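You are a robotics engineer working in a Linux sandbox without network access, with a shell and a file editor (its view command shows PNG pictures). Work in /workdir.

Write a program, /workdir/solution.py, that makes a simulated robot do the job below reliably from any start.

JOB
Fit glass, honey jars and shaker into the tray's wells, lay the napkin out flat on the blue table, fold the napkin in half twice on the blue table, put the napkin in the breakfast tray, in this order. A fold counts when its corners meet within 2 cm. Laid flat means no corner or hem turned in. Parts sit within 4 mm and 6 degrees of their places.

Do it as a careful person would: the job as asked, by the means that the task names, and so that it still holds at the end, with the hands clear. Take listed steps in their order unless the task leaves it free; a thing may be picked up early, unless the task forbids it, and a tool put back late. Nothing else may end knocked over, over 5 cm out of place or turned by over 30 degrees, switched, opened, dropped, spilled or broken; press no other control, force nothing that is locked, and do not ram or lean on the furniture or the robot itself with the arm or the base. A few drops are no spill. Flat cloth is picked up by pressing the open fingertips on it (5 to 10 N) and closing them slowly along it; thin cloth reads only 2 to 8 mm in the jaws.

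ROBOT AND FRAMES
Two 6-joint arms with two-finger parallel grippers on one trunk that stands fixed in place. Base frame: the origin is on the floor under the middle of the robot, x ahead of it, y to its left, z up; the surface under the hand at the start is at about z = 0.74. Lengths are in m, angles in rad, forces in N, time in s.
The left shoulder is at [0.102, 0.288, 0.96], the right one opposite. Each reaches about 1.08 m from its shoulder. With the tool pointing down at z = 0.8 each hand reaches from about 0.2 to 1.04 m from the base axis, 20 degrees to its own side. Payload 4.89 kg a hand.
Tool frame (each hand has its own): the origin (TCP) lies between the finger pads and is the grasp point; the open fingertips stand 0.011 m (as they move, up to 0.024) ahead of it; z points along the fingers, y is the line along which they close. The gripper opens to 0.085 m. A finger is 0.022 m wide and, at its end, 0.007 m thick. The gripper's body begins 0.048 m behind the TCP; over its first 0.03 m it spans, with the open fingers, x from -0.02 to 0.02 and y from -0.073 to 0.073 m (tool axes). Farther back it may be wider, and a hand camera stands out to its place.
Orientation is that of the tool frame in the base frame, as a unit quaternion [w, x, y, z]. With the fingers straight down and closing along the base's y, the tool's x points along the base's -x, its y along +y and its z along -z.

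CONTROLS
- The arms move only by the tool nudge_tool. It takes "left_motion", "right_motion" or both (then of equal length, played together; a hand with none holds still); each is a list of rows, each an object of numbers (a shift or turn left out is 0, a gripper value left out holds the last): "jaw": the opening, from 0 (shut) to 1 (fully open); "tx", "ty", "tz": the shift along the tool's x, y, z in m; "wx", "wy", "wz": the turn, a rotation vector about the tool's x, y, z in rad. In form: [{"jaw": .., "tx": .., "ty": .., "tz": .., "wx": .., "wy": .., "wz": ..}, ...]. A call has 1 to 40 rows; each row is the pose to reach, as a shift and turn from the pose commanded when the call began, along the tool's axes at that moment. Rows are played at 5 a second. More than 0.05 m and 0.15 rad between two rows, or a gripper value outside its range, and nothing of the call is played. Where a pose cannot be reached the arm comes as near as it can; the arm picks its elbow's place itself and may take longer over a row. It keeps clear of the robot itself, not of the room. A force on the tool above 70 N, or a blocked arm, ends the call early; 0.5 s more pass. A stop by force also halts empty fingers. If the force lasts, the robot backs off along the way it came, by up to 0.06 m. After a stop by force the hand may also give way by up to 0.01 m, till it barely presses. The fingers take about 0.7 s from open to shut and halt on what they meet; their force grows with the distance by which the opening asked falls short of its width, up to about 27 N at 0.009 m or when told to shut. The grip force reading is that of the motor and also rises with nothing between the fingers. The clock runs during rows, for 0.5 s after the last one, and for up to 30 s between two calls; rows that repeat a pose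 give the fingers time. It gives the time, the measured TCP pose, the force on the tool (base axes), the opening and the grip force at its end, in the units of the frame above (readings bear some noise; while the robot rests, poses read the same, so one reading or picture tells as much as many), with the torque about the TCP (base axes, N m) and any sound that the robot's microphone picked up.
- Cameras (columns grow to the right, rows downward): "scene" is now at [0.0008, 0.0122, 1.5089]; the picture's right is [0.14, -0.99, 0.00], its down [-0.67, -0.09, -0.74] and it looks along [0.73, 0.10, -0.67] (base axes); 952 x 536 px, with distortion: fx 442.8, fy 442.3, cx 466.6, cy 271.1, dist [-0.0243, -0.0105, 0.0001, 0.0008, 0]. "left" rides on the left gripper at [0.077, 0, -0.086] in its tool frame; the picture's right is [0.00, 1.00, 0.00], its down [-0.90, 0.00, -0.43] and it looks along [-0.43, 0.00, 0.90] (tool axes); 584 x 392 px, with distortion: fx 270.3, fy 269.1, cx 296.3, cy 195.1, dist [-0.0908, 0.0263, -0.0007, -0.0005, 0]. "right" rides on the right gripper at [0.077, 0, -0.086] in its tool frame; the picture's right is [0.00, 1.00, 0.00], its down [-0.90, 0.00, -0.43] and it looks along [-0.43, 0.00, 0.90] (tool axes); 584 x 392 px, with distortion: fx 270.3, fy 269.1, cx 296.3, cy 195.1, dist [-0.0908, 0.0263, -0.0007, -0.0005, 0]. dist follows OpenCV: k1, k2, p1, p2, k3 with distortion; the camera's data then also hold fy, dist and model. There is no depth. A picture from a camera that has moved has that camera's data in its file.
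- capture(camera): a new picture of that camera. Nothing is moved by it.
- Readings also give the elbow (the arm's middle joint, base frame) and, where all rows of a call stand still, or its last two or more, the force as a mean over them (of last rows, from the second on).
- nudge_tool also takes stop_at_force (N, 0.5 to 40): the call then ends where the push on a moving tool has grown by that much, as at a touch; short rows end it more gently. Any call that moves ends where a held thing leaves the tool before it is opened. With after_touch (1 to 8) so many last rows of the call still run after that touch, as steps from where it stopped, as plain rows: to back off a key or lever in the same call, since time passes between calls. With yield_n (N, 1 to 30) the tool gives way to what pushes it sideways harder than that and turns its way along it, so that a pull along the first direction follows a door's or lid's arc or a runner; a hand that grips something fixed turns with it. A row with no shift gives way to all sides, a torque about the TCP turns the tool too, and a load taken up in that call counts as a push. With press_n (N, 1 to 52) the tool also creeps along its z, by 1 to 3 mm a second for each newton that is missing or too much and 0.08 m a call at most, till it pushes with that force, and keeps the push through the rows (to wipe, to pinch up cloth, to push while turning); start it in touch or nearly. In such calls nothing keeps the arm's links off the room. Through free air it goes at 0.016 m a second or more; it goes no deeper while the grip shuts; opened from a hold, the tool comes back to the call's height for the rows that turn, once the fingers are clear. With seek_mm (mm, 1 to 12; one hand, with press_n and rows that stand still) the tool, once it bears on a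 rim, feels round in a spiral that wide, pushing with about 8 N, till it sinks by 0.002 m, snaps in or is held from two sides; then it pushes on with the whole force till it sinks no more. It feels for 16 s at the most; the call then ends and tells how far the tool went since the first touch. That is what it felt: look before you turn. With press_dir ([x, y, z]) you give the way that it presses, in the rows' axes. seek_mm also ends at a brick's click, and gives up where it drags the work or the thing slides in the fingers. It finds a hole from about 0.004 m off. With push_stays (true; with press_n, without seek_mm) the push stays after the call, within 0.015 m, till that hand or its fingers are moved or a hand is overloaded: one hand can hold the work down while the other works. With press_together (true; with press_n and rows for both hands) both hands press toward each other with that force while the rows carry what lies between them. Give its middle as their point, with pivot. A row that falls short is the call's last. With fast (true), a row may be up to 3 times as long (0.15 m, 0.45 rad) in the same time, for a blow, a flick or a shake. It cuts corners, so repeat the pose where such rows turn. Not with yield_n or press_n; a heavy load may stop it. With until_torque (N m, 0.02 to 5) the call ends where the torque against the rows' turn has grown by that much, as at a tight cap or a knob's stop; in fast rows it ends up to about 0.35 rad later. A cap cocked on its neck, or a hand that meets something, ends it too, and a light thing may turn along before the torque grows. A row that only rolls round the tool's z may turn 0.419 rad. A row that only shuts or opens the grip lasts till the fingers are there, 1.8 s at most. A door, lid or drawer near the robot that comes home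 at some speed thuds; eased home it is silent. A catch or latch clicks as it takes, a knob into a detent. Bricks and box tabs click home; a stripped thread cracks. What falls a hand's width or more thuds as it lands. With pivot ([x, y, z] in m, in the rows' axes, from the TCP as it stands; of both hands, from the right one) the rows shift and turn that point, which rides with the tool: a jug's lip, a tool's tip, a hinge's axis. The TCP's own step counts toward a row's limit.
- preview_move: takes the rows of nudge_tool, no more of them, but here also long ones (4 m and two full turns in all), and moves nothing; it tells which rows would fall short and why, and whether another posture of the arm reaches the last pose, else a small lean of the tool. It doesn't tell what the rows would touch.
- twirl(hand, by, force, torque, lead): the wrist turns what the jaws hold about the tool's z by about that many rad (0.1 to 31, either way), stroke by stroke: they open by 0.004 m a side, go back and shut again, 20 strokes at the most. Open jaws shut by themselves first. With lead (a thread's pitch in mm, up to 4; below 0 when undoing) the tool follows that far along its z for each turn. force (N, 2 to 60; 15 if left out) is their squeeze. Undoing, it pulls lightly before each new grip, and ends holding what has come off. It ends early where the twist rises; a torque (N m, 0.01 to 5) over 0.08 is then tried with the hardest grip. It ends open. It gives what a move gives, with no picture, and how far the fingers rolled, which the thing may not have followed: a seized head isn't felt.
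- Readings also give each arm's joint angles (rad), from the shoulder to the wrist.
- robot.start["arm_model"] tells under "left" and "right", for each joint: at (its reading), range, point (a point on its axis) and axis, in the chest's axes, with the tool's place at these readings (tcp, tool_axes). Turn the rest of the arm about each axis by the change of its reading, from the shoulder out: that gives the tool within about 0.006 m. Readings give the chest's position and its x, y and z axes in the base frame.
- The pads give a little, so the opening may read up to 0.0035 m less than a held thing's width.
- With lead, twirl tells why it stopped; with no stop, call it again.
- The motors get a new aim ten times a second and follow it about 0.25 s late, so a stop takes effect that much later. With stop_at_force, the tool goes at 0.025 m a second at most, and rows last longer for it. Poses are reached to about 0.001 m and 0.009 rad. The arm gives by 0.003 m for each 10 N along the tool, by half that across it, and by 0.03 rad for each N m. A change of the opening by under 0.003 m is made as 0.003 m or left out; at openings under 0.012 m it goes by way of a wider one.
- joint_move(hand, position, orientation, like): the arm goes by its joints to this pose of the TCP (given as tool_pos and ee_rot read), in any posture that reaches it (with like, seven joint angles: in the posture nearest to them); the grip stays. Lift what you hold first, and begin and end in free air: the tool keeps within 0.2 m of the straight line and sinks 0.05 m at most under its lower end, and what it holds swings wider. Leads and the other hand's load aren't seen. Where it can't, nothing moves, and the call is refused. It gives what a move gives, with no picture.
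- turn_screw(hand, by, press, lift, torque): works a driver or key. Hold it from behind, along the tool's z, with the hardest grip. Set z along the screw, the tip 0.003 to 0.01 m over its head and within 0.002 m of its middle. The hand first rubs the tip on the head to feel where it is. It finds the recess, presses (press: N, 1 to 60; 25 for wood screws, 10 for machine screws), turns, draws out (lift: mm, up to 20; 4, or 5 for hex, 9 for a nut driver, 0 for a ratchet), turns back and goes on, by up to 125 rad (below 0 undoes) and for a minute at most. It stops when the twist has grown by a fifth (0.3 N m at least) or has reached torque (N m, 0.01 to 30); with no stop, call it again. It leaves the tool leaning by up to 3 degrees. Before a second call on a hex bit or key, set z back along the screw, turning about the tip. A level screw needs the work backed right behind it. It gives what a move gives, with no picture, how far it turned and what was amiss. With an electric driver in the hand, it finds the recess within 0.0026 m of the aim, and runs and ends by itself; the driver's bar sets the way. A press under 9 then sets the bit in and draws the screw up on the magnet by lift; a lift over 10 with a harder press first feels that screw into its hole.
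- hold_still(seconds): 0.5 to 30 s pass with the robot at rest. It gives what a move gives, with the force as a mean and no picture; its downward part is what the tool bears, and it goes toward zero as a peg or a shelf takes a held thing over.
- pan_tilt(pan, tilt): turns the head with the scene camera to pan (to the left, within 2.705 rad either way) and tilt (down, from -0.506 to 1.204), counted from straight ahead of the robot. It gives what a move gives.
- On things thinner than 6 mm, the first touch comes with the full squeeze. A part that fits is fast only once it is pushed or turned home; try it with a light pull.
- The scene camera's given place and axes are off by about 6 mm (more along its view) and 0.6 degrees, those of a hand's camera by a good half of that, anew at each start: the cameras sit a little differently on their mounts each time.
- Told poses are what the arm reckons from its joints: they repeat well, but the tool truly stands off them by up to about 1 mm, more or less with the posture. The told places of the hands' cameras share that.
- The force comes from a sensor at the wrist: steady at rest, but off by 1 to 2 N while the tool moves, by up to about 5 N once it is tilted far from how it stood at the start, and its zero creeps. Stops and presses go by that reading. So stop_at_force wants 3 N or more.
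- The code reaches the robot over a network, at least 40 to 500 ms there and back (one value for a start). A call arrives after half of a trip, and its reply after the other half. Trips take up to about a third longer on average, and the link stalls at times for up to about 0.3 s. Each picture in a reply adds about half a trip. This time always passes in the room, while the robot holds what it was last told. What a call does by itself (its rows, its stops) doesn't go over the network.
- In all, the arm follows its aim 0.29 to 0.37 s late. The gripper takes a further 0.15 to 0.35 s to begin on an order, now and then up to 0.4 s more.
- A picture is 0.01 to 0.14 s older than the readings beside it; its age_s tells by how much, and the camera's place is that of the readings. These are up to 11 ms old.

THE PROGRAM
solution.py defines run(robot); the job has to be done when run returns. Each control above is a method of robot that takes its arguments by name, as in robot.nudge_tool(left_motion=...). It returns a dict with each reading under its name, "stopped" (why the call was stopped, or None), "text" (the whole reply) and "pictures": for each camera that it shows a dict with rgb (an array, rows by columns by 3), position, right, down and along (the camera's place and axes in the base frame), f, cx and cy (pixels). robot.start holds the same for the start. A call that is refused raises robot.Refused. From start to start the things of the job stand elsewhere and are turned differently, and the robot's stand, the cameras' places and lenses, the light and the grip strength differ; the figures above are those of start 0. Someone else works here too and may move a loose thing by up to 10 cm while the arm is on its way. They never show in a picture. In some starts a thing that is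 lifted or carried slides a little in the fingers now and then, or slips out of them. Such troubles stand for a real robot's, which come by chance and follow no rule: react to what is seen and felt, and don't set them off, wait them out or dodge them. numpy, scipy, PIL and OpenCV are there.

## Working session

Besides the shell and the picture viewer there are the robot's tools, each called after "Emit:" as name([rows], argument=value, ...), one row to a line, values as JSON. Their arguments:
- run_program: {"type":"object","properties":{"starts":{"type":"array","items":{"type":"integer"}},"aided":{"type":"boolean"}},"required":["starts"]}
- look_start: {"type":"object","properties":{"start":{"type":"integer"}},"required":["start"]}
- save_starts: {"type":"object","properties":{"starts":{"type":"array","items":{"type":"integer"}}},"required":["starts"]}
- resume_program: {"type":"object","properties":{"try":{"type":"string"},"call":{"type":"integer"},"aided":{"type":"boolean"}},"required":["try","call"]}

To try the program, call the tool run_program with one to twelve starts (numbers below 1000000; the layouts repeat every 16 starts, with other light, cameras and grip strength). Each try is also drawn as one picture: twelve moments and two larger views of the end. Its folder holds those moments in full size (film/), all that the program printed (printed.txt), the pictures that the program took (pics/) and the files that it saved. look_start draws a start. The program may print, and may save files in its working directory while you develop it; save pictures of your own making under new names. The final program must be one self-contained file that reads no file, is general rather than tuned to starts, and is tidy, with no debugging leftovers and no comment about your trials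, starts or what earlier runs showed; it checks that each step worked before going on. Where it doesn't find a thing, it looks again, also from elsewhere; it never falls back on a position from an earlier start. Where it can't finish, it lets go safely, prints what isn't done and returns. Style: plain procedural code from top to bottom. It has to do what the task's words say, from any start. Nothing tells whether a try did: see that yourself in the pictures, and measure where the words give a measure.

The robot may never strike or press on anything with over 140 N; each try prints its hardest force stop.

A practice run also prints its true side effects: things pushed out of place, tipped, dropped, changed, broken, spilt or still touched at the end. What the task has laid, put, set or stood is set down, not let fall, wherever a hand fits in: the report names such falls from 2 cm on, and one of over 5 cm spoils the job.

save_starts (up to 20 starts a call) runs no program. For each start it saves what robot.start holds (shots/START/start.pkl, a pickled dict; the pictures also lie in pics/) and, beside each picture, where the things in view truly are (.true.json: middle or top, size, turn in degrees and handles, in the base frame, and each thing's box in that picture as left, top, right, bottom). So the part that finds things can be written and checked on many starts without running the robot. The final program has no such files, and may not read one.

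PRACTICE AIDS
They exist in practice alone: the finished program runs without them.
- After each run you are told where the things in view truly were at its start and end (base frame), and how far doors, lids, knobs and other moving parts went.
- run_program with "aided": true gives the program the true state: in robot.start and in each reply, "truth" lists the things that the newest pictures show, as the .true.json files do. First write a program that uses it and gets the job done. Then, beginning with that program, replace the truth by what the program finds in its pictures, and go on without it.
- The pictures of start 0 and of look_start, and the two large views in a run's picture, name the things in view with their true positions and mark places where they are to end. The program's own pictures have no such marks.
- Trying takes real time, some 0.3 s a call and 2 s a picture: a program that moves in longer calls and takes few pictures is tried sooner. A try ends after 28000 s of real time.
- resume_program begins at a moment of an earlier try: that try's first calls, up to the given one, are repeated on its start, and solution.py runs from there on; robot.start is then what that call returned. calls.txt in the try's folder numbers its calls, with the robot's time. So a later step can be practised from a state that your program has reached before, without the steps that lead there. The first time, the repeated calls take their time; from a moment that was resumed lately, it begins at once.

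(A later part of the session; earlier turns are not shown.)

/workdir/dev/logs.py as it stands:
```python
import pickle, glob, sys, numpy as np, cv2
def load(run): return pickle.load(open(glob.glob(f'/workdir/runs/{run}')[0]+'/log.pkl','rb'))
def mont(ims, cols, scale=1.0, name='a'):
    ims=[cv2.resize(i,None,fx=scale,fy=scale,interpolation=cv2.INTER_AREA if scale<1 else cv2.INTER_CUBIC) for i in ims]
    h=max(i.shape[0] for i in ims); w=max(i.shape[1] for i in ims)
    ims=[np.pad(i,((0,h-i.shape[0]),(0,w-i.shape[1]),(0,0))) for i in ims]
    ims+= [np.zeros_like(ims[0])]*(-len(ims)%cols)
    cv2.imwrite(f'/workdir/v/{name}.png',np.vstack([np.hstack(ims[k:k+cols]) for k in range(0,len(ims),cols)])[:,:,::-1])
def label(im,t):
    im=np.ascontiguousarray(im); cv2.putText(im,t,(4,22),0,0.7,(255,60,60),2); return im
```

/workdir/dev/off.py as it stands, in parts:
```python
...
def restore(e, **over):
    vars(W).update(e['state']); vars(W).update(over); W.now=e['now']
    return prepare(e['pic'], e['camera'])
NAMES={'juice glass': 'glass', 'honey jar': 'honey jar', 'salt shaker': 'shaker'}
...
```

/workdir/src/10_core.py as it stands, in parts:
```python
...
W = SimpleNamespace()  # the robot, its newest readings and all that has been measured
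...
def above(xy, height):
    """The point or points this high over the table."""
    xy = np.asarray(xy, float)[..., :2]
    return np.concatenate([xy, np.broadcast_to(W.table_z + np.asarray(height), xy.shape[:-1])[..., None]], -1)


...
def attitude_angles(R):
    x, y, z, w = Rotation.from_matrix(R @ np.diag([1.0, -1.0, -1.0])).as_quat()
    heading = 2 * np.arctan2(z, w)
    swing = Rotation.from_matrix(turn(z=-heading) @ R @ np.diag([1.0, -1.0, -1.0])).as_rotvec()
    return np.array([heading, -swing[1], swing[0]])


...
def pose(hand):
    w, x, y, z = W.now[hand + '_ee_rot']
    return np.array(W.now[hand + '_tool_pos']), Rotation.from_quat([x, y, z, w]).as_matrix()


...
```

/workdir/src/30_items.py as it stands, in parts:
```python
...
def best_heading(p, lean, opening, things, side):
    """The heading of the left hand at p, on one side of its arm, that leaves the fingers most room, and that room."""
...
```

```bash
cd /workdir; cat src/50_handling.py
```

```text
# ---------------------------------------------------------------- handling cloth

PLY = 0.00105  # what one thickness of the napkin reads in the jaws


def swung(heading, swing=(0.0, 0.0)):
    """The attitude with this heading whose fingers are swung from the vertical by a vector in the table's plane."""
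    return attitude(heading, direction(heading) @ swing, direction(heading + np.pi / 2) @ swing)


def tips_at(xy, height, R, opening=0.0):
    """The tool pose that has the point between the fingertips this high over xy."""
    return above(xy, height) - fingertip(opening) * R[:, 2], R


def come_down(spots, opening, heights):
    """Brings the lowest edge of the fingertips through these heights over each hand's (xy, attitude)."""
    def route(xy, R):
        lowest = 0.011 * abs(R[2, 0]) + (opening / 2 + 0.004) * abs(R[2, 1])
        return [(*tips_at(xy, height + lowest, R, opening), opening) for height in heights]

    return move(**{hand: route(*spot) for hand, spot in spots.items()})


def press(hands, force, rows):
    """Presses the fingertips down while they go, as one, through rows of (opening, shift along the table, turn)."""
    down = unit(sum(-pose(hand)[1][2] for hand in hands))
    middle = np.mean([p + 0.02 * R[:, 2] for p, R in map(pose, hands)], 0)
    return play({hand: [(middle + np.r_[shift, 0] + turn(z=angle) @ (pose(hand)[0] - middle), turn(z=angle) @ pose(hand)[1], opening)
                        for opening, shift, angle in rows] for hand in hands}, press_n=force, press_dir=list(map(float, down)))


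def pinch(hand, xy, R, opening):
    """Presses the open fingertips on the cloth and closes them slowly."""
    come_down({hand: (xy, R)}, opening, (0.05, 0.02, 0.005))
    press([hand], 7, [(gap, (0, 0), 0) for gap in (opening, opening, *np.arange(opening, 0.003, -0.004), 0.0, 0.0)])


def undo_pinch(hand, opening):
    """Smooths the pinched cloth out again."""
    press([hand], 3, [(gap, (0, 0), 0) for gap in (opening / 2, opening, opening)])
    rise([hand], 0.05)


def holds_cloth(hands):
    return all(0.0006 < width(hand) < 0.009 for hand in hands)


def slide_cloth(spots, opening, shift, angle=0.0):
    """Draws and turns the cloth on the table under the fingertips."""
    come_down(spots, opening, (0.1, 0.03, 0.006))
    count = 3 + int(max(np.linalg.norm(shift) / 0.014, abs(angle) / 0.09))
    press(spots, 6, [(None, part * shift, part * angle) for part in (0, 0, 0, 0, *np.linspace(0, 1, count), 1)])
    rise(spots, 0.08)


def bite_line(R):
    """How far ahead the middle of the fingertips is when they stand just clear of the table's near edge."""
    return W.table[0, 0] - 0.003 - 0.011 * abs(R[0, 0])


def scoop_at_edge(places):
    """Lifts drooping cloth at the table's near edge with the lower finger, then shuts on it; places holds each hand's y and attitude."""
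    def route(hand, *stations):
        y, R = places[hand]
        lower, x = -np.sign(R[2, 1]) * R[:, 1], bite_line(R)
        return [(tips_at([x - away, y], height, R, opening)[0] - opening / 2 * lower, R, opening) for away, height, opening in stations]

    if (move(**{hand: route(hand, (0.055, 0.03, 0.06), (0.045, -0.034, 0.06)) for hand in places})
            or move(step=0.012, **{hand: route(hand, (0, -0.034, 0.06), (0, -0.022, 0.06), (0.004, -0.014, 0.06), (0.007, -0.006, 0.06),
                                               (0.007, 0.004, 0.06), (0, 0.002, 0.06)) for hand in places})):
        return False
    play({hand: route(hand, *[(0, 0.001, opening) for opening in (*np.linspace(0.05, 0.0, 6), 0.0, 0.0)]) for hand in places})
    if not holds_cloth(places):
        set_jaws(**{hand: 0.0 for hand in places})
    print('faces', [width(hand) for hand in places], end='; ')
    return holds_cloth(places)


def release_cloth(hands, opening):
    """Opens the jaws, draws the fingers out along their length and takes the hands up."""
    set_jaws(**{hand: opening for hand in hands})
    backs = {hand: pose(hand)[0] - 0.035 * pose(hand)[1][:, 2] for hand in hands}
    move(**{hand: [(p, pose(hand)[1]), (above(p, max(0.13, p[2] - W.table_z)), pose(hand)[1])] for hand, p in backs.items()})
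```

```bash
cd /workdir; cat src/60_napkin.py src/90_run.py; cat dev/m_all.py dev/cl.py dev/mk.sh dev/res.sh dev/c7.py dev/c6.py
```

```text
# ---------------------------------------------------------------- the napkin

PINCH_WIDTH = 0.044
OVERHANG = 0.021
SCOOP_SWING = 1.27


def bench(x, y=0.0):
    """A place on the free part of the table: x from its near edge, y from a line as nearly ahead of the robot as there is room for."""
    return np.array([W.table[0, 0] + x, np.clip(0.0, W.table[0, 1] + 0.22, W.tray[1] - 0.4) + y])


def look_at_napkin(size=NAPKIN_SIDE, height=0.002):
    """Takes the right hand away and looks down on the whole napkin; returns the picture and the outline."""
    for attempt, shift in enumerate(((0, 0), (0, 0), (0.06, 0.08), (0.06, -0.08))):
        if attempt == 1:
            size = NAPKIN_SIDE
            napkin_outline(take_picture('scene'))
        p, R = above(W.napkin + shift - [0.3 * size, 0], 0.13 + 0.8 * size), attitude(np.pi, -0.1)
        while stretch('left', p, R) > 0.99:
            p[:2] -= 0.01 * unit(p[:2] - W.shoulder['left'][:2])
        move(left=(p, R, FULL_OPEN), right=(above([0.55, -0.45], 0.3), attitude(np.pi), FULL_OPEN))
        view = take_picture('left')
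        outline = napkin_outline(view, height)
        if outline is not None and in_sight(view, widened(outline, 0.005)).all():
            return view, outline
    raise GiveUp('the napkin was not found')


def has_shape(outline, depth, breadth, tolerance):
    """Whether the outline is a clean rectangle with these parts of the napkin's side."""
    box = quadrangle(outline)
    excess = side_lengths(box) - NAPKIN_SIDE * np.array([depth, breadth, depth, breadth])
    dbg('shape', box.ravel(), excess, 'mis %.4f' % misshape(outline, box))
    return misshape(outline, box) < tolerance and abs(excess).max() < tolerance + 0.004


def corner_pair(corners, outline):
    """Two corners that seem to share a hem, for the left and the right hand, and which way round the outline that hem runs."""
    pairs = []
    for a in corners:
        for b in corners:
            span = np.linalg.norm(b.tip - a.tip)
            for way in (1, -1):
                arc = 0.001 * ((way * (b.place - a.place)) % len(outline))
                if 0.12 < span < NAPKIN_SIDE + 0.02 and b.tip[1] - a.tip[1] < 0.1 * span and a.edges[::way][0][1] < 0.5 and b.edges[::-way][0][1] > -0.5:
                    awkward = 2 * (b.tip[1] - a.tip[1]) / span + 0.5 * (way < 0)
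                    pairs.append((a.flaw + b.flaw - 8 * span + 3 * arc / span + awkward, a, b, way))
    dbg('corners', [(round(p[0], 1), p[1].tip.round(2).tolist(), p[2].tip.round(2).tolist(), p[3]) for p in sorted(pairs, key=lambda pair: pair[0])[:3]])
    return min(pairs, key=lambda pair: pair[0])[1:] if pairs else None


def reaching(hand, xy, heading):
    """The most upright attitude with this heading in which the hand gets to xy."""
    for swing in np.arange(0.0, 0.7, 0.1):
        R = swung(heading, swing * unit(xy - W.shoulder[hand][:2]))
        if stretch(hand, *tips_at(xy, 0.1, R)) < 0.99:
            break
    return R


def corner_attitude(hand, corner, way):
    """The attitude in which the fingers close along the hem that leads to the other hand."""
    return reaching(hand, corner.tip, bearing(corner.edges[::way * SIDE[hand]][0]) - SIDE[hand] * np.pi / 2)


def draw_out(hand, corner, heading):
    """Draws a corner out from the layers round it, under one edge of the shut fingertips; returns where it is then."""
    inward = unit(corner.edges.sum(0))
    away = inward if inward @ unit(corner.tip - W.shoulder[hand][:2]) > -0.5 else -inward
    R = swung(heading + np.clip(np.arctan(np.tan(bearing(inward) - heading)), -0.8, 0.8), 0.3 * away)
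    goal = np.clip(corner.tip - 0.06 * inward, W.table[0] + 0.03, [W.table[0, 0] + 0.38, W.tray[1] - 0.23])
    slide_cloth({hand: (corner.tip + 0.013 * inward + 0.0105 * away, R)}, 0.0, goal - corner.tip)
    return goal


def take_corner(hand, corner, way):
    """Pinches up a corner and no other layer; returns whether it is held."""
    crowded = False
    for attempt in range(5):
        R = corner_attitude(hand, corner, way)
        move(**{hand: (*tips_at(corner.tip, 0.09, R), FULL_OPEN)})
        view = take_picture(hand)
        outline = napkin_outline(view)
        seen = [] if outline is None else [c for c in hem_corners(view, outline)
                                           if np.linalg.norm(c.tip - corner.tip) < 0.09 and c.edges[0] @ corner.edges[0] > 0.7]
        dbg('corner', hand, corner.tip, [(c.tip.round(3).tolist(), c.edges[0].round(2).tolist(), c.free.round(3).tolist(), round(c.flaw, 1)) for c in seen])
        if not seen:
            return False
        corner = seen[0]
        R, (hem, body) = corner_attitude(hand, corner, way), corner.edges[::way * SIDE[hand]]
        if crowded or (attempt < 2 and (corner.free[::way * SIDE[hand]] < [0.055, 0.04]).any()):
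            corner.tip, crowded = draw_out(hand, corner, attitude_angles(R)[0]), False
            continue
        pinch(hand, corner.tip + (PINCH_WIDTH / 2 + 0.008) * hem + 0.013 * body, R, PINCH_WIDTH)
        if 1.5 * PLY < width(hand) < 3 * PLY:
            return True
        crowded = width(hand) > 3 * PLY
        undo_pinch(hand, PINCH_WIDTH)
    return False


def hangs_open():
    """Whether the napkin hangs at its full length below both hands."""
    view, tips = take_picture('scene'), np.mean([p + fingertip(0) * R[:, 2] for p, R in map(pose, SIDE)], 0)
    low_band = tips + np.insert(grid((-0.11, -0.24), (0.111, -0.19), 0.02), 0, 0.0, -1)
    share = sample(is_yellow(view).astype(float), project(view, low_band)).mean()
    dbg('edge hang', share)
    return share > 0.9


def spread_by_corners(left_corner, right_corner, way):
    """Lets the napkin hang from two corners and lays it down toward the robot, its last part over the table's edge."""
    corners = {'left': left_corner, 'right': right_corner}
    move(**{hand: (*tips_at(c.tip + [0, 0.04 * SIDE[hand]], 0.16, corner_attitude(hand, c, way)), FULL_OPEN) for hand, c in corners.items()})
    if not all(take_corner(hand, corners[hand], way) for hand in ('right', 'left')):
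        return release_cloth(SIDE, 0.04)

    def carry(half, *stations, **how):
        """Stations hold the distance from the table's near edge, the height and the fingers' swing."""
        return move(**how, **{hand: [tips_at(bench(x, SIDE[hand] * half), height, attitude(np.pi, -swing))
                                     for x, height, swing in stations] for hand in SIDE})

    half = min(0.13, np.linalg.norm(left_corner.tip - right_corner.tip) / 2)
    stopped = rise(SIDE, 0.12) or carry(half, (0.2, 0.385, 0.3), (0.26, 0.39, 0.5), step=0.03)
    if not stopped:
        carry(0.25, (0.26, 0.39, 0.5), step=0.004, stop=3.5)
        half = (pose('left')[0][1] - pose('right')[0][1]) / 2 - 0.002
        dbg('edge span', half, W.now['left_ft_force'], W.now['right_ft_force'])
    stopped = stopped or not holds_cloth(SIDE) or carry(half, (0.4, 0.39, 0.9), step=0.03)
    whole = not stopped and hangs_open()
    if not stopped:
        stopped = carry(half, (0.35, 0.34, 0.75), (0.15, 0.147, 0.45), (0.06, 0.037, 0.3), step=0.03)
    if whole and not stopped:
        carry(half, (0.02, 0.027, 0.3), (-0.08, 0.017, 0.3), step=0.03)
    else:
        carry(half, (0.06, 0.015, 0.3), step=0.03)
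    release_cloth(SIDE, 0.04)


def draw_onto_table(outline):
    """Draws a napkin that hangs over the near edge back onto the table by its far corners, and squares it up."""
    far = {hand: outline[(outline @ [1, SIDE[hand]]).argmax()] for hand in SIDE}
    middle, hem = (far['left'] + far['right']) / 2, far['left'] - far['right']
    shift = np.maximum(bench(NAPKIN_SIDE + 0.02) - middle, [abs(hem[0]) / 2, -1])
    spots = {hand: (xy + [-0.03, -0.04 * SIDE[hand]], attitude(np.pi, -0.45)) for hand, xy in far.items()}
    slide_cloth(spots, 0.03, shift, np.clip(np.pi / 2 - bearing(hem), -0.3, 0.3))
    W.napkin = middle + shift - [NAPKIN_SIDE / 2, 0]


def lay_flat():
    for _ in range(8):
        view, outline = look_at_napkin()
        if outline[:, 0].min() < W.table[0, 0] + 0.005:
            draw_onto_table(outline)
            continue
        if has_shape(outline, 1, 1, 0.012):
            return outline
        pair = corner_pair(hem_corners(view, outline), outline)
        if pair is None:
            raise GiveUp('no corners')
        spread_by_corners(*pair)
        W.napkin = bench(0.18)
    raise GiveUp('the napkin is not laid flat')


def far_end(box):
    """The middle of the box's far side, and the way toward it."""
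    far = (box[1] + box[2]) / 2
    return far, unit(far - (box[0] + box[3]) / 2)


def bring_to_edge(box, length):
    """Slides the napkin till the side from the box's last corner to its first stands out a little over the near edge."""
    broad = np.linalg.norm(box[2] - box[1]) > 0.75 * NAPKIN_SIDE
    for _ in range(5):
        far, ahead = far_end(box)
        near, yaw = far - length * ahead, bearing(ahead)
        dbg('edge', near, yaw)
        askew = abs(yaw) * np.linalg.norm(box[2] - box[1]) / 2
        if abs(near[0] - bench(-OVERHANG)[0]) + askew < 0.007 and abs(near[1] - bench(0)[1]) < 0.025:
            return box
        if broad:
            hold, R = 0.05, attitude(np.pi + yaw)
            spots = {hand: (near + hold * ahead + 0.12 * side * left_of(ahead), R) for hand, side in SIDE.items()}
        elif length > 0.75 * NAPKIN_SIDE:
            hold, R = 0.18, attitude(np.pi + yaw, -0.35)
            spots = {hand: (near + (hold + 0.125 * side) * ahead, R) for hand, side in SIDE.items()}
        else:
            hold, spots = 0.05, {'left': (near + 0.05 * ahead, attitude(np.pi + yaw))}
        slide_cloth(spots, 0.06, bench(hold - OVERHANG) - near - hold * ahead, -yaw)
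        W.napkin = bench(length / 2)
        box = quadrangle(look_at_napkin(length)[1])
    raise GiveUp("the napkin could not be brought to the table's edge")


def follow_far_end(far, ahead, half):
    """The middle of the lying end and the way toward it, measured anew: each hand's camera looks for the corner below it."""
    corners, shifts = {}, []
    for hand, side in SIDE.items():
        view, guess = take_picture(hand), far + side * half * left_of(ahead)
        cells = grid(guess - 0.05, guess + 0.05, 0.001)
        cloth = cv2.morphologyEx((seen_from_above(view, is_yellow(view), cells, 0.002) > 0.5).astype(np.uint8), cv2.MORPH_OPEN, np.ones((3, 3)))
        tip = cells.reshape(-1, 2)[((cells - guess + 0.1 * ahead) @ (ahead + side * left_of(ahead)) * cloth).argmax()]
        if np.linalg.norm(tip - guess) < 0.04 and in_sight(view, tip + 0.005 * direction(np.arange(8) * np.pi / 4)).all():
            corners[hand] = tip
            shifts.append(tip - guess)
    dbg('edge far', far, bearing(ahead), {h: c.round(4).tolist() for h, c in corners.items()})
    if len(corners) == 2:
        ahead = left_of(unit(corners['right'] - corners['left']))
    return far + np.mean(shifts, 0) if shifts else far, ahead


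def fold_over(box):
    """Takes the overhanging end by its corners and lays it on the far end; returns whether it was taken."""
    far, ahead = far_end(box)
    half = np.linalg.norm(box[2] - box[1]) / 2
    grips = {hand: far - NAPKIN_SIDE * ahead + side * (half - 0.017) * left_of(ahead) for hand, side in SIDE.items()}

    def splayed(hand, swing):
        """The attitude that keeps the two wrists well apart."""
        return swung(bearing(ahead) + SIDE[hand] * np.pi / 2, swing * ahead) @ turn(y=-np.clip(4.3 * (0.186 - half), 0.0, 0.4))

    depth = {hand: bite_line(splayed(hand, SCOOP_SWING)) - xy[0] for hand, xy in grips.items()}

    def carry(*stations, step=0.03):
        """Stations hold the hem's distance from the far end, its height and the fingers' swing."""
        return move(step=step, **{hand: [tips_at(far - (back + depth[hand] * (1 - 2 * back / NAPKIN_SIDE)) * ahead + side * (half - 0.017) * left_of(ahead),
                                                 height, splayed(hand, swing)) for back, height, swing in stations] for hand, side in SIDE.items()})

    move(**{hand: (above(xy + [0, 0.08 * SIDE[hand]], 0.2), attitude(SIDE[hand] * np.pi / 2)) for hand, xy in grips.items()})
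    if not scoop_at_edge({hand: (xy[1], splayed(hand, SCOOP_SWING)) for hand, xy in grips.items()}):
        release_cloth(SIDE, 0.04)
        return False
    carry((NAPKIN_SIDE + 0.108, 0.08, 0.8))
    far = far - 0.13 * ahead
    carry((0.275, 0.135, 0.5), (0.185, 0.178, 0.1), (0.105, 0.125, -0.25))
    for station in ((0.035, 0.047, -0.3), (0.012, 0.021, -0.3), (0.003, 0.012, -0.3)):
        far, ahead = follow_far_end(far, ahead, half)
        carry(station, step=0.02)
    release_cloth(SIDE, 0.012)
    W.napkin = far - NAPKIN_SIDE / 4 * ahead
    return True


def fold(outline, number):
    """Makes the first or the second fold; returns the new outline, or None if the fold is not true."""
    box = np.roll(quadrangle(outline), 1 - number, 0)
    for _ in range(3):
        folded = fold_over(bring_to_edge(box, NAPKIN_SIDE))
        outline = look_at_napkin(NAPKIN_SIDE / (number if folded else 1))[1]
        if folded:
            gaps(f'fold{number}')
            return outline if has_shape(outline, 0.5, 1 / number, 0.016) else None
        box = quadrangle(outline)
    return None


def draw_into_tray(box):
    """Takes the overhanging fold by its faces and draws the napkin after it, over the rim onto the tray's open floor."""
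    grip = np.array([W.table[0, 0], (box[0, 1] + box[3, 1]) / 2])

    def station(xy, height, trail, swing):
        return tips_at(xy, height, swung(trail - np.pi / 2, swing * direction(trail)))

    def in_tray(across, height, swing):
        return station(tray_point(W.tray, -0.038, across), height, W.tray[2] - np.pi / 2, swing)

    move(left=station(grip - [0.03, 0], 0.15, 0.0, 0.6))
    if not scoop_at_edge({'left': (grip[1], station(grip, 0, 0.0, SCOOP_SWING)[1])}):
        return release_cloth(['left'], 0.04)
    move(step=0.025, left=[station(grip + [0.01, 0.0], 0.06, 0.0, 0.9), station(grip + [0.07, 0.12], 0.08, -0.8, 0.8), in_tray(-0.22, 0.08, 0.8)])
    move(step=0.02, left=[in_tray(-0.02, 0.06, 0.7), in_tray(0.05, 0.03, 0.55), in_tray(0.07, 0.02, 0.5)])
    release_cloth(['left'], 0.016)
    W.napkin = tray_point(W.tray, -0.038, 0)


def put_in_tray(outline):
    length = side_lengths(quadrangle(outline))[::2].mean()
    draw_into_tray(bring_to_edge(quadrangle(outline), length))
    view, outline = look_at_napkin(NAPKIN_SIDE / 2, TRAY_FLOOR + 0.006)
    gaps('tray')
    print(has_shape(outline, 0.5, 0.5, 0.016))


# ---------------------------------------------------------------- the job

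def get_ready(robot):
    """Calibrates the cameras and measures table and tray."""
    W.robot, W.now = robot, dict(robot.start)
    W.shoulder = {hand: np.add(W.now['chest position'], robot.start['arm_model'][hand]['point'][0]) for hand in SIDE}
    W.mount = {camera: np.zeros(6) for camera in ('left', 'right', 'scene')}
    W.gain, W.table_z, W.filled, W.loose = {}, 0.74, [], []
    move(right=(above([0.68, -0.15], 0.28), attitude(np.pi), FULL_OPEN), left=(above([0.68, 0.3], 0.28), attitude(np.pi), FULL_OPEN))
    for hand in SIDE:
        balance_colours(hand)
        calibrate_on_fingers(hand)
    move(right=(above([0.48, -0.5], 0.3), attitude(np.pi)), left=(above([0.5, 0.45], 0.3), attitude(np.pi)))
    for pan in (None, 0.1, -0.2, 0.4):
        if pan is not None:
            W.now.update(robot.pan_tilt(pan=pan, tilt=0.75))
        balance_colours('scene')
        W.table = find_table(take_picture('scene'))
        if W.table is not None:
            return calibrate_on_tray()
    raise GiveUp('the blue table was not found')
def _main(robot):
    get_ready(robot); dbg('ready', W.mount['left'], W.mount['right'], W.tray, W.table_z, W.table)
    for well in range(4): fit_into_well(well)
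    print('items', W.calls, end='; '); W.cloth = True
    W.napkin = bench(0.2, -0.1)
    measure_front_edge()
    outline = lay_flat(); print('flat', W.calls, end='; ')
    for k in (1, 2):
        outline = fold(outline, k)
        if outline is None: return
    put_in_tray(outline)
V = SimpleNamespace(corner={'left': [(True, 0.026), (True, 0.03), (False, 0.044)], 'right': [(True, 0.026), (True, 0.03), (False, 0.044)]}, short=0.003)
def truth_napkin():
    return [t for t in W.truth or [] if t['name'] == 'napkin'][0]
def gaps(tag=''):
    try:
        t = truth_napkin(); c = np.array(t['own_corners'])[:, :2]; d = np.linalg.norm(c[:, None] - c, axis=2)
        if tag == 'fold1': print(tag, W.calls, np.round(np.r_[c[3] - c[0], c[2] - c[1]] * 1000).astype(int).tolist(), end='; ')
        else: print(tag, W.calls, 'gap %.3f' % d.max(), np.round((c - c.mean(0)) * 1000).astype(int).tolist(), end='; ')
    except IndexError: pass
#!/bin/bash
cd /workdir; cat src/*.py dev/wrap.py "$@" > solution.py; python3 -c "import ast;ast.parse(open('solution.py').read())"; date
#!/bin/bash
# res.sh main.py RUN:CALL ... : build solution.py with W restored from whichever of these moments it is started at
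cd /workdir; m=$1; shift
python3 - "$@" > /tmp/state.py <<'Q'
import sys,pickle,base64,re
out={}
for a in sys.argv[1:]:
    run,call=a.split(':'); call=int(call)
    S=pickle.load(open(f'/workdir/runs/{run}/states.pkl','rb')); st=S[max(c for c in S if c<=call)]; st['calls']=call
    t=[float(l.split()[1]) for l in open(f'/workdir/runs/{run}/calls.txt') if l.split()[0]==str(call)][0]
    out[t]=st
print('import base64 as _b\ndef restore(robot):\n    S = _pk.loads(_b.b64decode(%r)); vars(W).update(S[min(S, key=lambda t: abs(t - robot.start["clock"]))]); W.robot, W.now, W.cloth = robot, dict(robot.start), True; W.truth=robot.start.get("truth")'%base64.b64encode(pickle.dumps(out)))
Q
dev/mk.sh /tmp/state.py dev/cl.py $m
def _main(robot):
    restore(robot); W.filled = [0, 1, 2, 3]; napkin_outline(take_picture('scene'))
    outline = lay_flat(); print('flat', W.calls, end='; ')
def _main(robot):
    restore(robot); napkin_outline(take_picture('scene'))
    outline = lay_flat(); print('flat', W.calls, end='; ')
    for k in (1, 2):
        outline = fold(outline, k)
        if outline is None: return
    put_in_tray(outline)
```

```bash
cd /workdir; cat dev/wrap.py dev/q.sh dev/p.sh dev/v.sh dev/ev.py dev/off.py dev/last.sh; ls runs | tail -20; ls runs/038_start7 | head -20; df -h /workdir | tail -1
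```

```text
# ===== development wrapper
import pickle as _pk, time as _tm, traceback as _tb
LOG = []; _LF = open('dev.txt', 'w'); W.truth = None
def dbg(*a):
    _LF.write(' '.join(str(np.round(x, 4).tolist()) if isinstance(x, (np.ndarray, np.floating)) else str(x) for x in a) + '\n'); _LF.flush()
def _state(): return _pk.loads(_pk.dumps({k: x for k, x in vars(W).items() if k not in ('robot', 'now', 'truth')}))
def _who():
    return '<'.join(f.name for f in _tb.extract_stack()[::-1] if f.name not in ('_who', 'take_picture', 'play', 'move', 'run', '_main', 'view_from', '_traced') and f.filename.endswith('solution.py'))[:60]
def _truth():
    out = []
    for t in W.truth or []:
        if t['name'] == 'napkin': out.append(f"napkin open {t['lies_open']} top {t['top_z']} corners {t['own_corners']}")
        elif 'foot_top_z' in t and not W.__dict__.get('cloth'): out.append(f"{t['name'][:5]} {t['centre'][:2]} z {t['foot_top_z'][0]}" + (f" TILT {t['tilt']}" if t['tilt'] > 1 else ''))
    return '; '.join(out)
def take_picture(camera):
    r = W.robot.capture(camera=camera); W.truth = r.get('truth'); W.calls = W.__dict__.get('calls', 0) + 1
    LOG.append(dict(tag=_who(), camera=camera, pic=r['pictures'][camera], truth=W.truth, now={k: x for k, x in W.now.items() if k not in ('pictures', 'truth')}, state=_state()))
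    dbg(f'[{W.calls}] PIC', len(LOG) - 1, camera, _who(), _truth())
    return prepare(r['pictures'][camera], camera)
class _Spy:
    def __init__(s, r): s.r = r; s.start = r.start; s.Refused = r.Refused
    def __getattr__(s, name):
        f = getattr(s.r, name)
        if name == 'capture': return f
        def _traced(**kw):
            t = _tm.time(); r = f(**kw); W.calls = W.__dict__.get('calls', 0) + 1
            hs = [h for h in SIDE if h + '_motion' in kw]
            dbg(f'[{W.calls}]', name[:5], len(kw[hs[0] + '_motion']) if hs else '', _who().split('<')[0], 't', r.get('clock'), {k: v for k, v in kw.items() if 'motion' not in k} or '',
                *[f"{h[0]} {r[h + '_tool_pos']} w {r[h + '_width']}" for h in hs], (r['stopped'] or '')[:110], *[l for l in r['text'].split('\n') if 'sound' in l.lower() or 'heard' in l.lower()], *['SHORT ' + l[:5] + l[57:150] for l in r['text'].split('\n') if 'out of reach' in l])
            STATES[W.calls] = _state()
            return r
        return _traced
STATES = {}
def run(robot):
    try:
        _main(_Spy(robot))
    except GiveUp as e:
        print('GIVEUP', e); dbg('GIVEUP', e)
    except Exception:
        print('CRASH', _tb.format_exc()[-300:]); dbg(_tb.format_exc())
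    finally:
        _pk.dump(LOG, open('log.pkl', 'wb')); _pk.dump(STATES, open('states.pkl', 'wb'))
#!/bin/bash
# q.sh run : the spreading part in short
cd /workdir; (grep -q '^edge table' runs/$1/dev.txt && sed -n '/^edge table/,/^edge \[/p' runs/$1/dev.txt || cat runs/$1/dev.txt) | grep -E "press t|^corner|shape|^edge [sh]|stopped|SHORT|PIC.*(look_at|hangs)" | sed -E 's/, /,/g; s/0\././g; s/\{.press_n[^}]*\}//; s/array//g; s/np.float64//g; s/nudge //; s/ t [0-9.]+ / /; s/ ([lr]) \[\.[0-9,.-]*\] w/ \1/g; s/napkin open//; s/corners//; s/<[a-z_<]*//; s/^shape \[[^]]*\]/shape/; s/\{.stop_at.*/ST/' | cut -c1-125 | grep -v " ST$" | head -${2:-40}
#!/bin/bash
cd /workdir; r=${1:-$(ls runs | tail -1)}; grep -E "PIC|shape|corner|^edge|stopped|SHORT|Error|GIVE" runs/$r/dev.txt | sed -E 's/napkin open//; s/corners//; s/, /,/g; s/0\././g' | cut -c1-170 | tail -${2:-30}
#!/bin/bash
cd /workdir/dev; date; python3 see.py "$@"
import sys,glob,re
for d in sorted(sum((glob.glob(f'/workdir/runs/{a}*') for a in sys.argv[1:]),[])):
    L=open(d+'/dev.txt').read().split('\n'); ev=[]
    for i,l in enumerate(L):
        n=re.match(r'\[(\d+)\]',l); n=n.group(1) if n else ''
        if l.startswith('edge table'): break
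        if 'left the tool' in l: ev.append(f'{n}:OUT({l.split()[3][:8]})')
        if 'seek_mm' in l: ev.append(f'{n}:seek')
        if 'TILT' in l and any(float(x)>10 for x in re.findall(r'TILT ([\d.]+)',l)): ev.append(f'{n}:TILT')
        if l.startswith('edge kept'):
            m=re.search(r'kept (\w+).*?(None|\[.*\])',l); v=None if m.group(2)=='None' else sum(x*x for x in eval(m.group(2)))**.5
            if v is None or v>0.0028: ev.append(f"{m.group(1)[:2]}:{'None' if v is None else round(v*1000,1)}")
        if ' PIC ' in l and 'find_tray<fit_into' in l and ' scene ' in l: ev.append(f'{n}:again')
    print(d.split('/')[-1],' '.join(ev[:24]))
import glob, sys, time
sys.path.insert(0,'/workdir/dev')
from logs import *
for f in sorted(glob.glob('/workdir/src/[1-8]*.py')): exec(open(f).read())
def restore(e, **over):
    vars(W).update(e['state']); vars(W).update(over); W.now=e['now']
    return prepare(e['pic'], e['camera'])
NAMES={'juice glass': 'glass', 'honey jar': 'honey jar', 'salt shaker': 'shaker'}
def items_of(e): return [(NAMES[t['name']], np.array(t['centre'][:2]), t['foot_top_z'][0], t['tilt']) for t in e['truth'] if t['name'] in NAMES]
def topview(v, low, high, cell=0.001, z=0.0, ticks=0.02):
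    cells=grid(low,high,cell); px=project(v,above(cells,z))
    im=np.stack([sample(v.rgb[...,k]*(0.4+0.6*v.free),px) for k in range(3)],-1)
    im=np.ascontiguousarray(np.clip(im*230/np.percentile(im,99.5),0,255).astype(np.uint8)[::-1,::-1])
    to=lambda p:(int(round((high[1]-p[1])/cell)),int(round((high[0]-p[0])/cell)))
    if ticks:
        for x in np.arange(np.ceil(low[0]/ticks)*ticks,high[0],ticks): cv2.putText(im,'%.2f'%x,(0,to((x,0))[1]+3),0,0.35,(255,255,255),1); cv2.line(im,(30,to((x,0))[1]),(40,to((x,0))[1]),(255,255,255))
        for y in np.arange(np.ceil(low[1]/ticks/2)*ticks*2,high[1],2*ticks): cv2.putText(im,'%.2f'%y,(to((0,y))[0]-12,10),0,0.35,(255,255,255),1); cv2.line(im,(to((0,y))[0],12),(to((0,y))[0],20),(255,255,255))
    return im,to
def napkin_of(e): return [t for t in e['truth'] if t['name']=='napkin'][0]
def dbg(*a): print(*a)
#!/bin/bash
# montage of the pictures of the newest (or given) run
R=${1:-$(ls -d /workdir/runs/* | tail -1)}
echo $R; date
cut -c1-${W:-260} $R/printed.txt | grep -v '^snap' | sed 's/\[\] //; s/None //' | tail -${N:-60}
python3 /workdir/dev/mont2.py /workdir/v/a.png $(ls $R/pics/*.png | grep -v '/000_')
035_start13
035_start14
035_start15
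036_start10
036_start11
036_start2
036_start3
037_start1
037_start12
037_start14
037_start18
037_start4
037_start5
038_start18
038_start2
038_start6
038_start7
038_start8
038_start9
039_start7
calls.txt
dev.txt
film
film.png
log.pkl
pics
printed.txt
solution.py
states.pkl
/dev/vda        252G  4.4G   77G   6% /
```

```bash
cd /workdir; dev/res.sh dev/c7.py 038_start7:145
```

```text
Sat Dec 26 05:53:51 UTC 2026
```

Emit:
resume_program(try="038_start7", call=145, aided=true)

```text
start 7: the program ran to its end; ended at 397 s after 62 calls; force stops 0; side effects: none; picture: runs/040_start7/film.png
truly, at the start (base frame, m): breakfast tray middle [0.826, 0.418, 0.755], turned 177.0 degrees; juice glass middle [0.902, 0.219, 0.783], turned -95.0 degrees; honey jar middle [0.783, 0.238, 0.77], turned -75.0 degrees; honey jar middle [0.894, 0.091, 0.77], turned -116.0 degrees; salt shaker middle [0.773, 0.12, 0.773], turned -110.0 degrees; napkin middle [0.823, -0.12, 0.759], its own corners [[0.855, -0.084, 0.74], [0.915, -0.179, 0.743], [0.846, -0.227, 0.741], [0.706, -0.003, 0.742]], 25% lying open; blue table top [0.89, 0.1, 0.74], turned 0.0 degrees; breakfast tray top [0.788, 0.419, 0.746], turned 177.0 degrees
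truly, at the end (base frame, m): breakfast tray middle [0.826, 0.418, 0.755], turned 177.0 degrees; juice glass middle [0.942, 0.325, 0.789], turned -89.0 degrees; honey jar middle [0.946, 0.392, 0.776], turned -130.0 degrees; honey jar middle [0.948, 0.453, 0.776], turned -145.0 degrees; salt shaker middle [0.951, 0.509, 0.779], turned -24.0 degrees; napkin middle [0.806, -0.001, 0.741], its own corners [[0.619, 0.184, 0.741], [0.619, -0.188, 0.741], [0.992, -0.189, 0.741], [0.992, 0.185, 0.741]], 100% lying open; blue table top [0.89, 0.1, 0.74], turned 0.0 degrees; breakfast tray top [0.788, 0.419, 0.746], turned 177.0 degrees
flat 207;
```

```bash
cd /workdir; dev/q.sh 040_start7 40
```

```text
[148] PIC 1 left look_at_napkin  .63 top .771  [[.954,.161,.741],[.938,-.205,.741],[.644,-.186,.741],[.735,.128,.753]]
shape [-.1066,-.0049,-.1752,-.0004] mis .0297
 [((1.6),[.95,.16],[.93,-.2],-1),((5.4),[.95,.16],[.93,-.2],1),((6.5),[.95,.16],[.74,.16],1)]
corner right [.9349,-.2036] [([.936,-.205],[-.0,1.0],[.07,.07],(.5))]
[153] 15 press  r .0 
[154] 3 press  r .0441 
corner right [.936,-.205] [([.936,-.206],[.06,1.0],[.07,.07],(1.2))]
[159] 15 press  r .0 
[160] 3 press  r .0444 
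corner right [.9363,-.2058] [([.941,-.193],[-.02,1.0],[.07,.054],(1.2))]
[165] 15 press  r .0035 
[166] 3 press  r .0444 
corner right [.9413,-.1929] [([.938,-.198],[.23,.97],[.039,.037],(2.4))]
[170] 11 come_down  r .0  SHORT right: row 4 (row 4: joint 3 at its end (1 is at the shoulder); short by .002 m and .07 rad)
[171] 12 press  r .0  SHORT right: row 7 (row 7: joint 3 at its end (1 is at the shoulder); short by .002 m and .0 rad)
[172] 2 rise  r .0  SHORT right: row 1 (row 1: joint 3 at its end (1 is at the shoulder); short by .031 m and .0 rad)
corner right [.9691,-.2493] [([.938,-.198],[.2,.98],[.04,.04],(2.2))]
[176] 15 press  r .002 
corner left [.9532,.161] [([.952,.162],[-1.0,-.04],[.07,.055],(1.3))]
[180] 15 press  l .0032 
[181] 3 press  l .0441 
corner left [.9522,.162] [([.959,.158],[-.99,.12],[.07,.07],(1.7))]
[186] 10 press  l .0 
corner left [.98,.1873] [([.974,.165],[-.99,.14],[.067,.07],(1.3))]
[191] 15 press  l .002 
edge span .1498 [.2,-3.0,.7] [1.6,1.9,.3]
[196] PIC 10 scene hangs_open  .12 top 1.146 corners [[1.016,.152,1.137],[1.019,-.158,1.13],[.972,-.196,.788],[.997,.172,.782
edge hang 1.0
[202] PIC 11 left look_at_napkin  .56 top .746  [[.593,.168,.571],[.589,-.199,.567],[.795,-.213,.741],[.803,.162,.741]]
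[204] 22 press  l .0307 r .0304 
[207] PIC 12 left look_at_napkin  1.0 top .745  [[.619,.184,.741],[.619,-.188,.741],[.992,-.189,.741],[.992,.185,.741]]
shape [.0015,-.0036,.0022,-.0003] mis .0037
```

View /workdir/runs/040_start7/film.png

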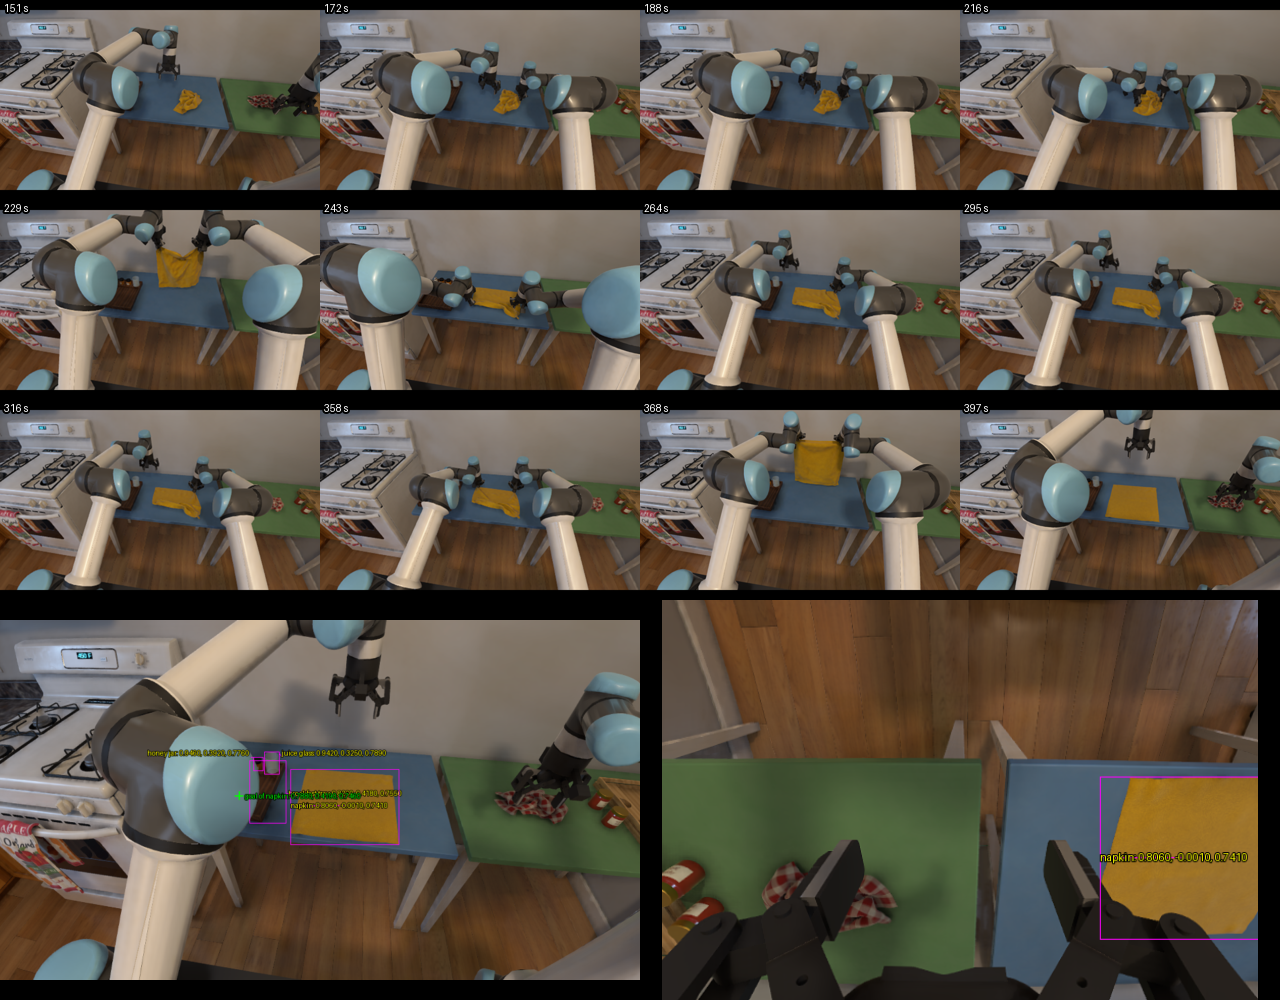

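```bash
cd /workdir; cat > dev/t9.py <<'E'
exec(open('/workdir/dev/off.py').read())
import pickle
L=pickle.load(open('/workdir/runs/040_start7/log.pkl','rb'))
for e in L:
    if 'take_corner' in e['tag']:
        v=restore(e); print(e['camera'], np.round(attitude_angles(pose(e['camera'])[1]),2), pose(e['camera'])[0])
print(W.shoulder)
L=pickle.load(open('/workdir/runs/038_start2/log.pkl','rb'))
last=None
for i,e in enumerate(L):
    t=[t for t in e['truth'] or [] if t['name']=='breakfast tray' and 'centre' in t]
    if t:
        c=np.round(t[0]['centre'][:2],3).tolist()
        if c!=last: print(i,e['tag'],c, e['now']['left_tool_pos'], e['now']['clock']); last=c
print([t for t in L[5]['truth'] if t['name']=='breakfast tray'])
E
python3 dev/t9.py; grep -E "PIC" runs/038_start2/dev.txt | cut -c1-60 | sed -n 8,30p
```

```text
right [ 3.1  -0.1  -0.03] [ 0.9329 -0.2035  0.8542]
right [ 3.14 -0.1  -0.03] [ 0.9339 -0.2057  0.8543]
right [ 3.08 -0.1  -0.03] [ 0.9335 -0.206   0.854 ]
right [ 3.17 -0.1  -0.02] [ 0.9388 -0.1936  0.8537]
right [ 2.92 -0.18 -0.08] [ 0.9639 -0.2505  0.8528]
left [ 3.19 -0.19  0.06] [0.9491 0.1645 0.8527]
left [ 3.18 -0.18  0.06] [0.9478 0.1626 0.8534]
left [ 3.02 -0.31  0.04] [0.9728 0.1883 0.8516]
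{'left': array([0.06  , 0.4199, 0.9599]), 'right': array([ 0.06  , -0.4201,  0.9599])}
0 balance_colours<get_ready [0.929, 0.425] [0.6797, 0.2997, 1.0208] 1.9
10 calibrate_on_tray<get_ready [0.985, 0.431] [0.9817, 0.4296, 0.8247] 19.1
[{'name': 'breakfast tray', 'centre': [0.929, 0.425, 0.755], 'size': [0.332, 0.26, 0.03], 'yaw': -178.0, 'tilt': 0, 'foot_top_z': [0.74, 0.77]}, {'name': 'breakfast tray', 'top': [0.891, 0.424, 0.746], 'size': [0.24, 0.244], 'yaw': -178.0}]
[11] PIC 7 left calibrate_on_tray<get_ready break [0.929, 0.
[12] PIC 8 scene find_tray<calibrate_on_tray<get_ready break
[14] PIC 9 left find_tray<calibrate_on_tray<get_ready break 
[16] PIC 10 left calibrate_on_tray<get_ready break [0.985, 0
[17] PIC 11 scene calibrate_on_tray<get_ready break [0.985, 
[19] PIC 12 left calibrate_on_tray<get_ready break [0.985, 0
[20] PIC 13 scene find_tray<calibrate_on_tray<get_ready brea
[22] PIC 14 left find_tray<calibrate_on_tray<get_ready break
[24] PIC 15 left calibrate_on_tray<get_ready break [0.985, 0
[26] PIC 16 left survey<fit_into_well break [0.985, 0.431] z
[29] PIC 17 left grasp_thing<fit_into_well break [0.985, 0.4
[32] PIC 18 left grasp_thing<fit_into_well break [0.985, 0.4
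[34] PIC 19 left grasp_thing<fit_into_well break [0.985, 0.4
[36] PIC 20 left carry_to_tray<fit_into_well break [0.985, 0
[38] PIC 21 left carry_to_tray<fit_into_well break [0.985, 0
[41] PIC 22 left insert_thing<fit_into_well break [0.985, 0.
[45] PIC 23 left fit_into_well break [0.985, 0.431] z 0.74; 
[47] PIC 24 left survey<fit_into_well break [0.985, 0.431] z
[50] PIC 25 left grasp_thing<fit_into_well break [0.985, 0.4
[53] PIC 26 left grasp_thing<fit_into_well break [0.985, 0.4
[55] PIC 27 left grasp_thing<fit_into_well break [0.985, 0.4
[57] PIC 28 left carry_to_tray<fit_into_well break [0.985, 0
[59] PIC 29 left carry_to_tray<fit_into_well break [0.985, 0
```

```bash
cd /workdir; cat > dev/t9.py <<'E'
exec(open('/workdir/dev/off.py').read())
import pickle, json
L=pickle.load(open('/workdir/runs/038_start2/log.pkl','rb'))
restore(L[16])
for y in (0.6,0.52,0.42,0.3,0.2,0.1,0.0,-0.1):
    row=[]
    for lean in (0.4,0.65,0.9,1.2):
        xs=[x for x in np.arange(0.9,1.2,0.005) if max(best_heading(above([x,y],0.055),lean,0.04,[],s)[0] for s in (1,-1))>-0.5]
        row.append(round(max(xs),3) if xs else None)
    print(y,row)
P=[]
for f in sorted(glob.glob('/workdir/shots/*/*scene*.true.json')+glob.glob('/workdir/shots/*/pics/*scene*.true.json')):
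    T=json.load(open(f)); T=T if isinstance(T,list) else T.get('things',T)
    P+=[t['centre'][:2] for t in T if t['name'] in NAMES]
P=np.array(P); print(len(P),P.min(0),P.max(0), np.sort(np.linalg.norm(P-[0.06,0.42],axis=1))[-8:])
# moves by others
for d in sorted(glob.glob('/workdir/runs/03[4-8]*')):
    try: L=pickle.load(open(d+'/log.pkl','rb'))
    except Exception: continue
    prev={}
    for i,e in enumerate(L):
        if not e['truth']: continue
        cur={}
        for t in e['truth']:
            if 'centre' in t and t['name']!='napkin' and t['name']!='blue table': cur.setdefault(t['name'],[]).append((np.array(t['centre'][:2]),t.get('foot_top_z',[0])[0]))
        for n,c in cur.items():
            for p,z in c:
                if n in prev and z<0.742 and min(np.linalg.norm(p-q) for q in prev[n])>0.02 and (n!='honey jar' or len(prev[n])>1) : print(d[-11:],i,e['tag'][:24],n,[np.round(q,2).tolist() for q in prev[n]][-3:],'->',p)
                prev.setdefault(n,[])
                if not any(np.linalg.norm(p-q)<0.02 for q in prev[n]) and z<0.742: prev[n].append(p)
            if not prev[n]: del prev[n]
E
python3 dev/t9.py 2>&1 | tail -40
```

```text
0.6 [np.float64(1.01), np.float64(1.07), np.float64(1.085), np.float64(1.07)]
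0.52 [np.float64(1.05), np.float64(1.095), np.float64(1.1), np.float64(1.08)]
0.42 [np.float64(1.055), np.float64(1.1), np.float64(1.12), np.float64(1.11)]
0.3 [np.float64(1.05), np.float64(1.09), np.float64(1.11), np.float64(1.105)]
0.2 [np.float64(1.03), np.float64(1.075), np.float64(1.095), np.float64(1.085)]
0.1 [np.float64(1.005), np.float64(1.05), np.float64(1.07), np.float64(1.06)]
0.0 [np.float64(0.965), np.float64(1.01), np.float64(1.03), np.float64(1.025)]
-0.1 [np.float64(0.91), np.float64(0.96), np.float64(0.98), np.float64(0.975)]
64 [0.751 0.056] [0.951 0.25 ] [0.90606512 0.90656384 0.90658535 0.90712127 0.90737919 0.90766183
 0.91041199 0.91264122]
/035_start1 29 find_tray<fit_into_well honey jar [[0.81, 0.24], [0.87, 0.11]] -> [0.823 0.254]
/035_start1 64 carry_to_tray<fit_into_w salt shaker [[0.8, 0.17]] -> [0.823 0.26 ]
/037_start4 20 grasp_thing<fit_into_wel honey jar [[0.78, 0.24], [0.87, 0.22]] -> [0.688 0.258]
/037_start5 31 carry_to_tray<fit_into_w honey jar [[0.79, 0.22], [0.85, 0.09]] -> [0.865 0.236]
/038_start2 10 calibrate_on_tray<get_re breakfast tray [[0.93, 0.42]] -> [0.985 0.431]
/038_start8 30 grasp_thing<fit_into_wel juice glass [[0.95, 0.23]] -> [0.938 0.248]
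```

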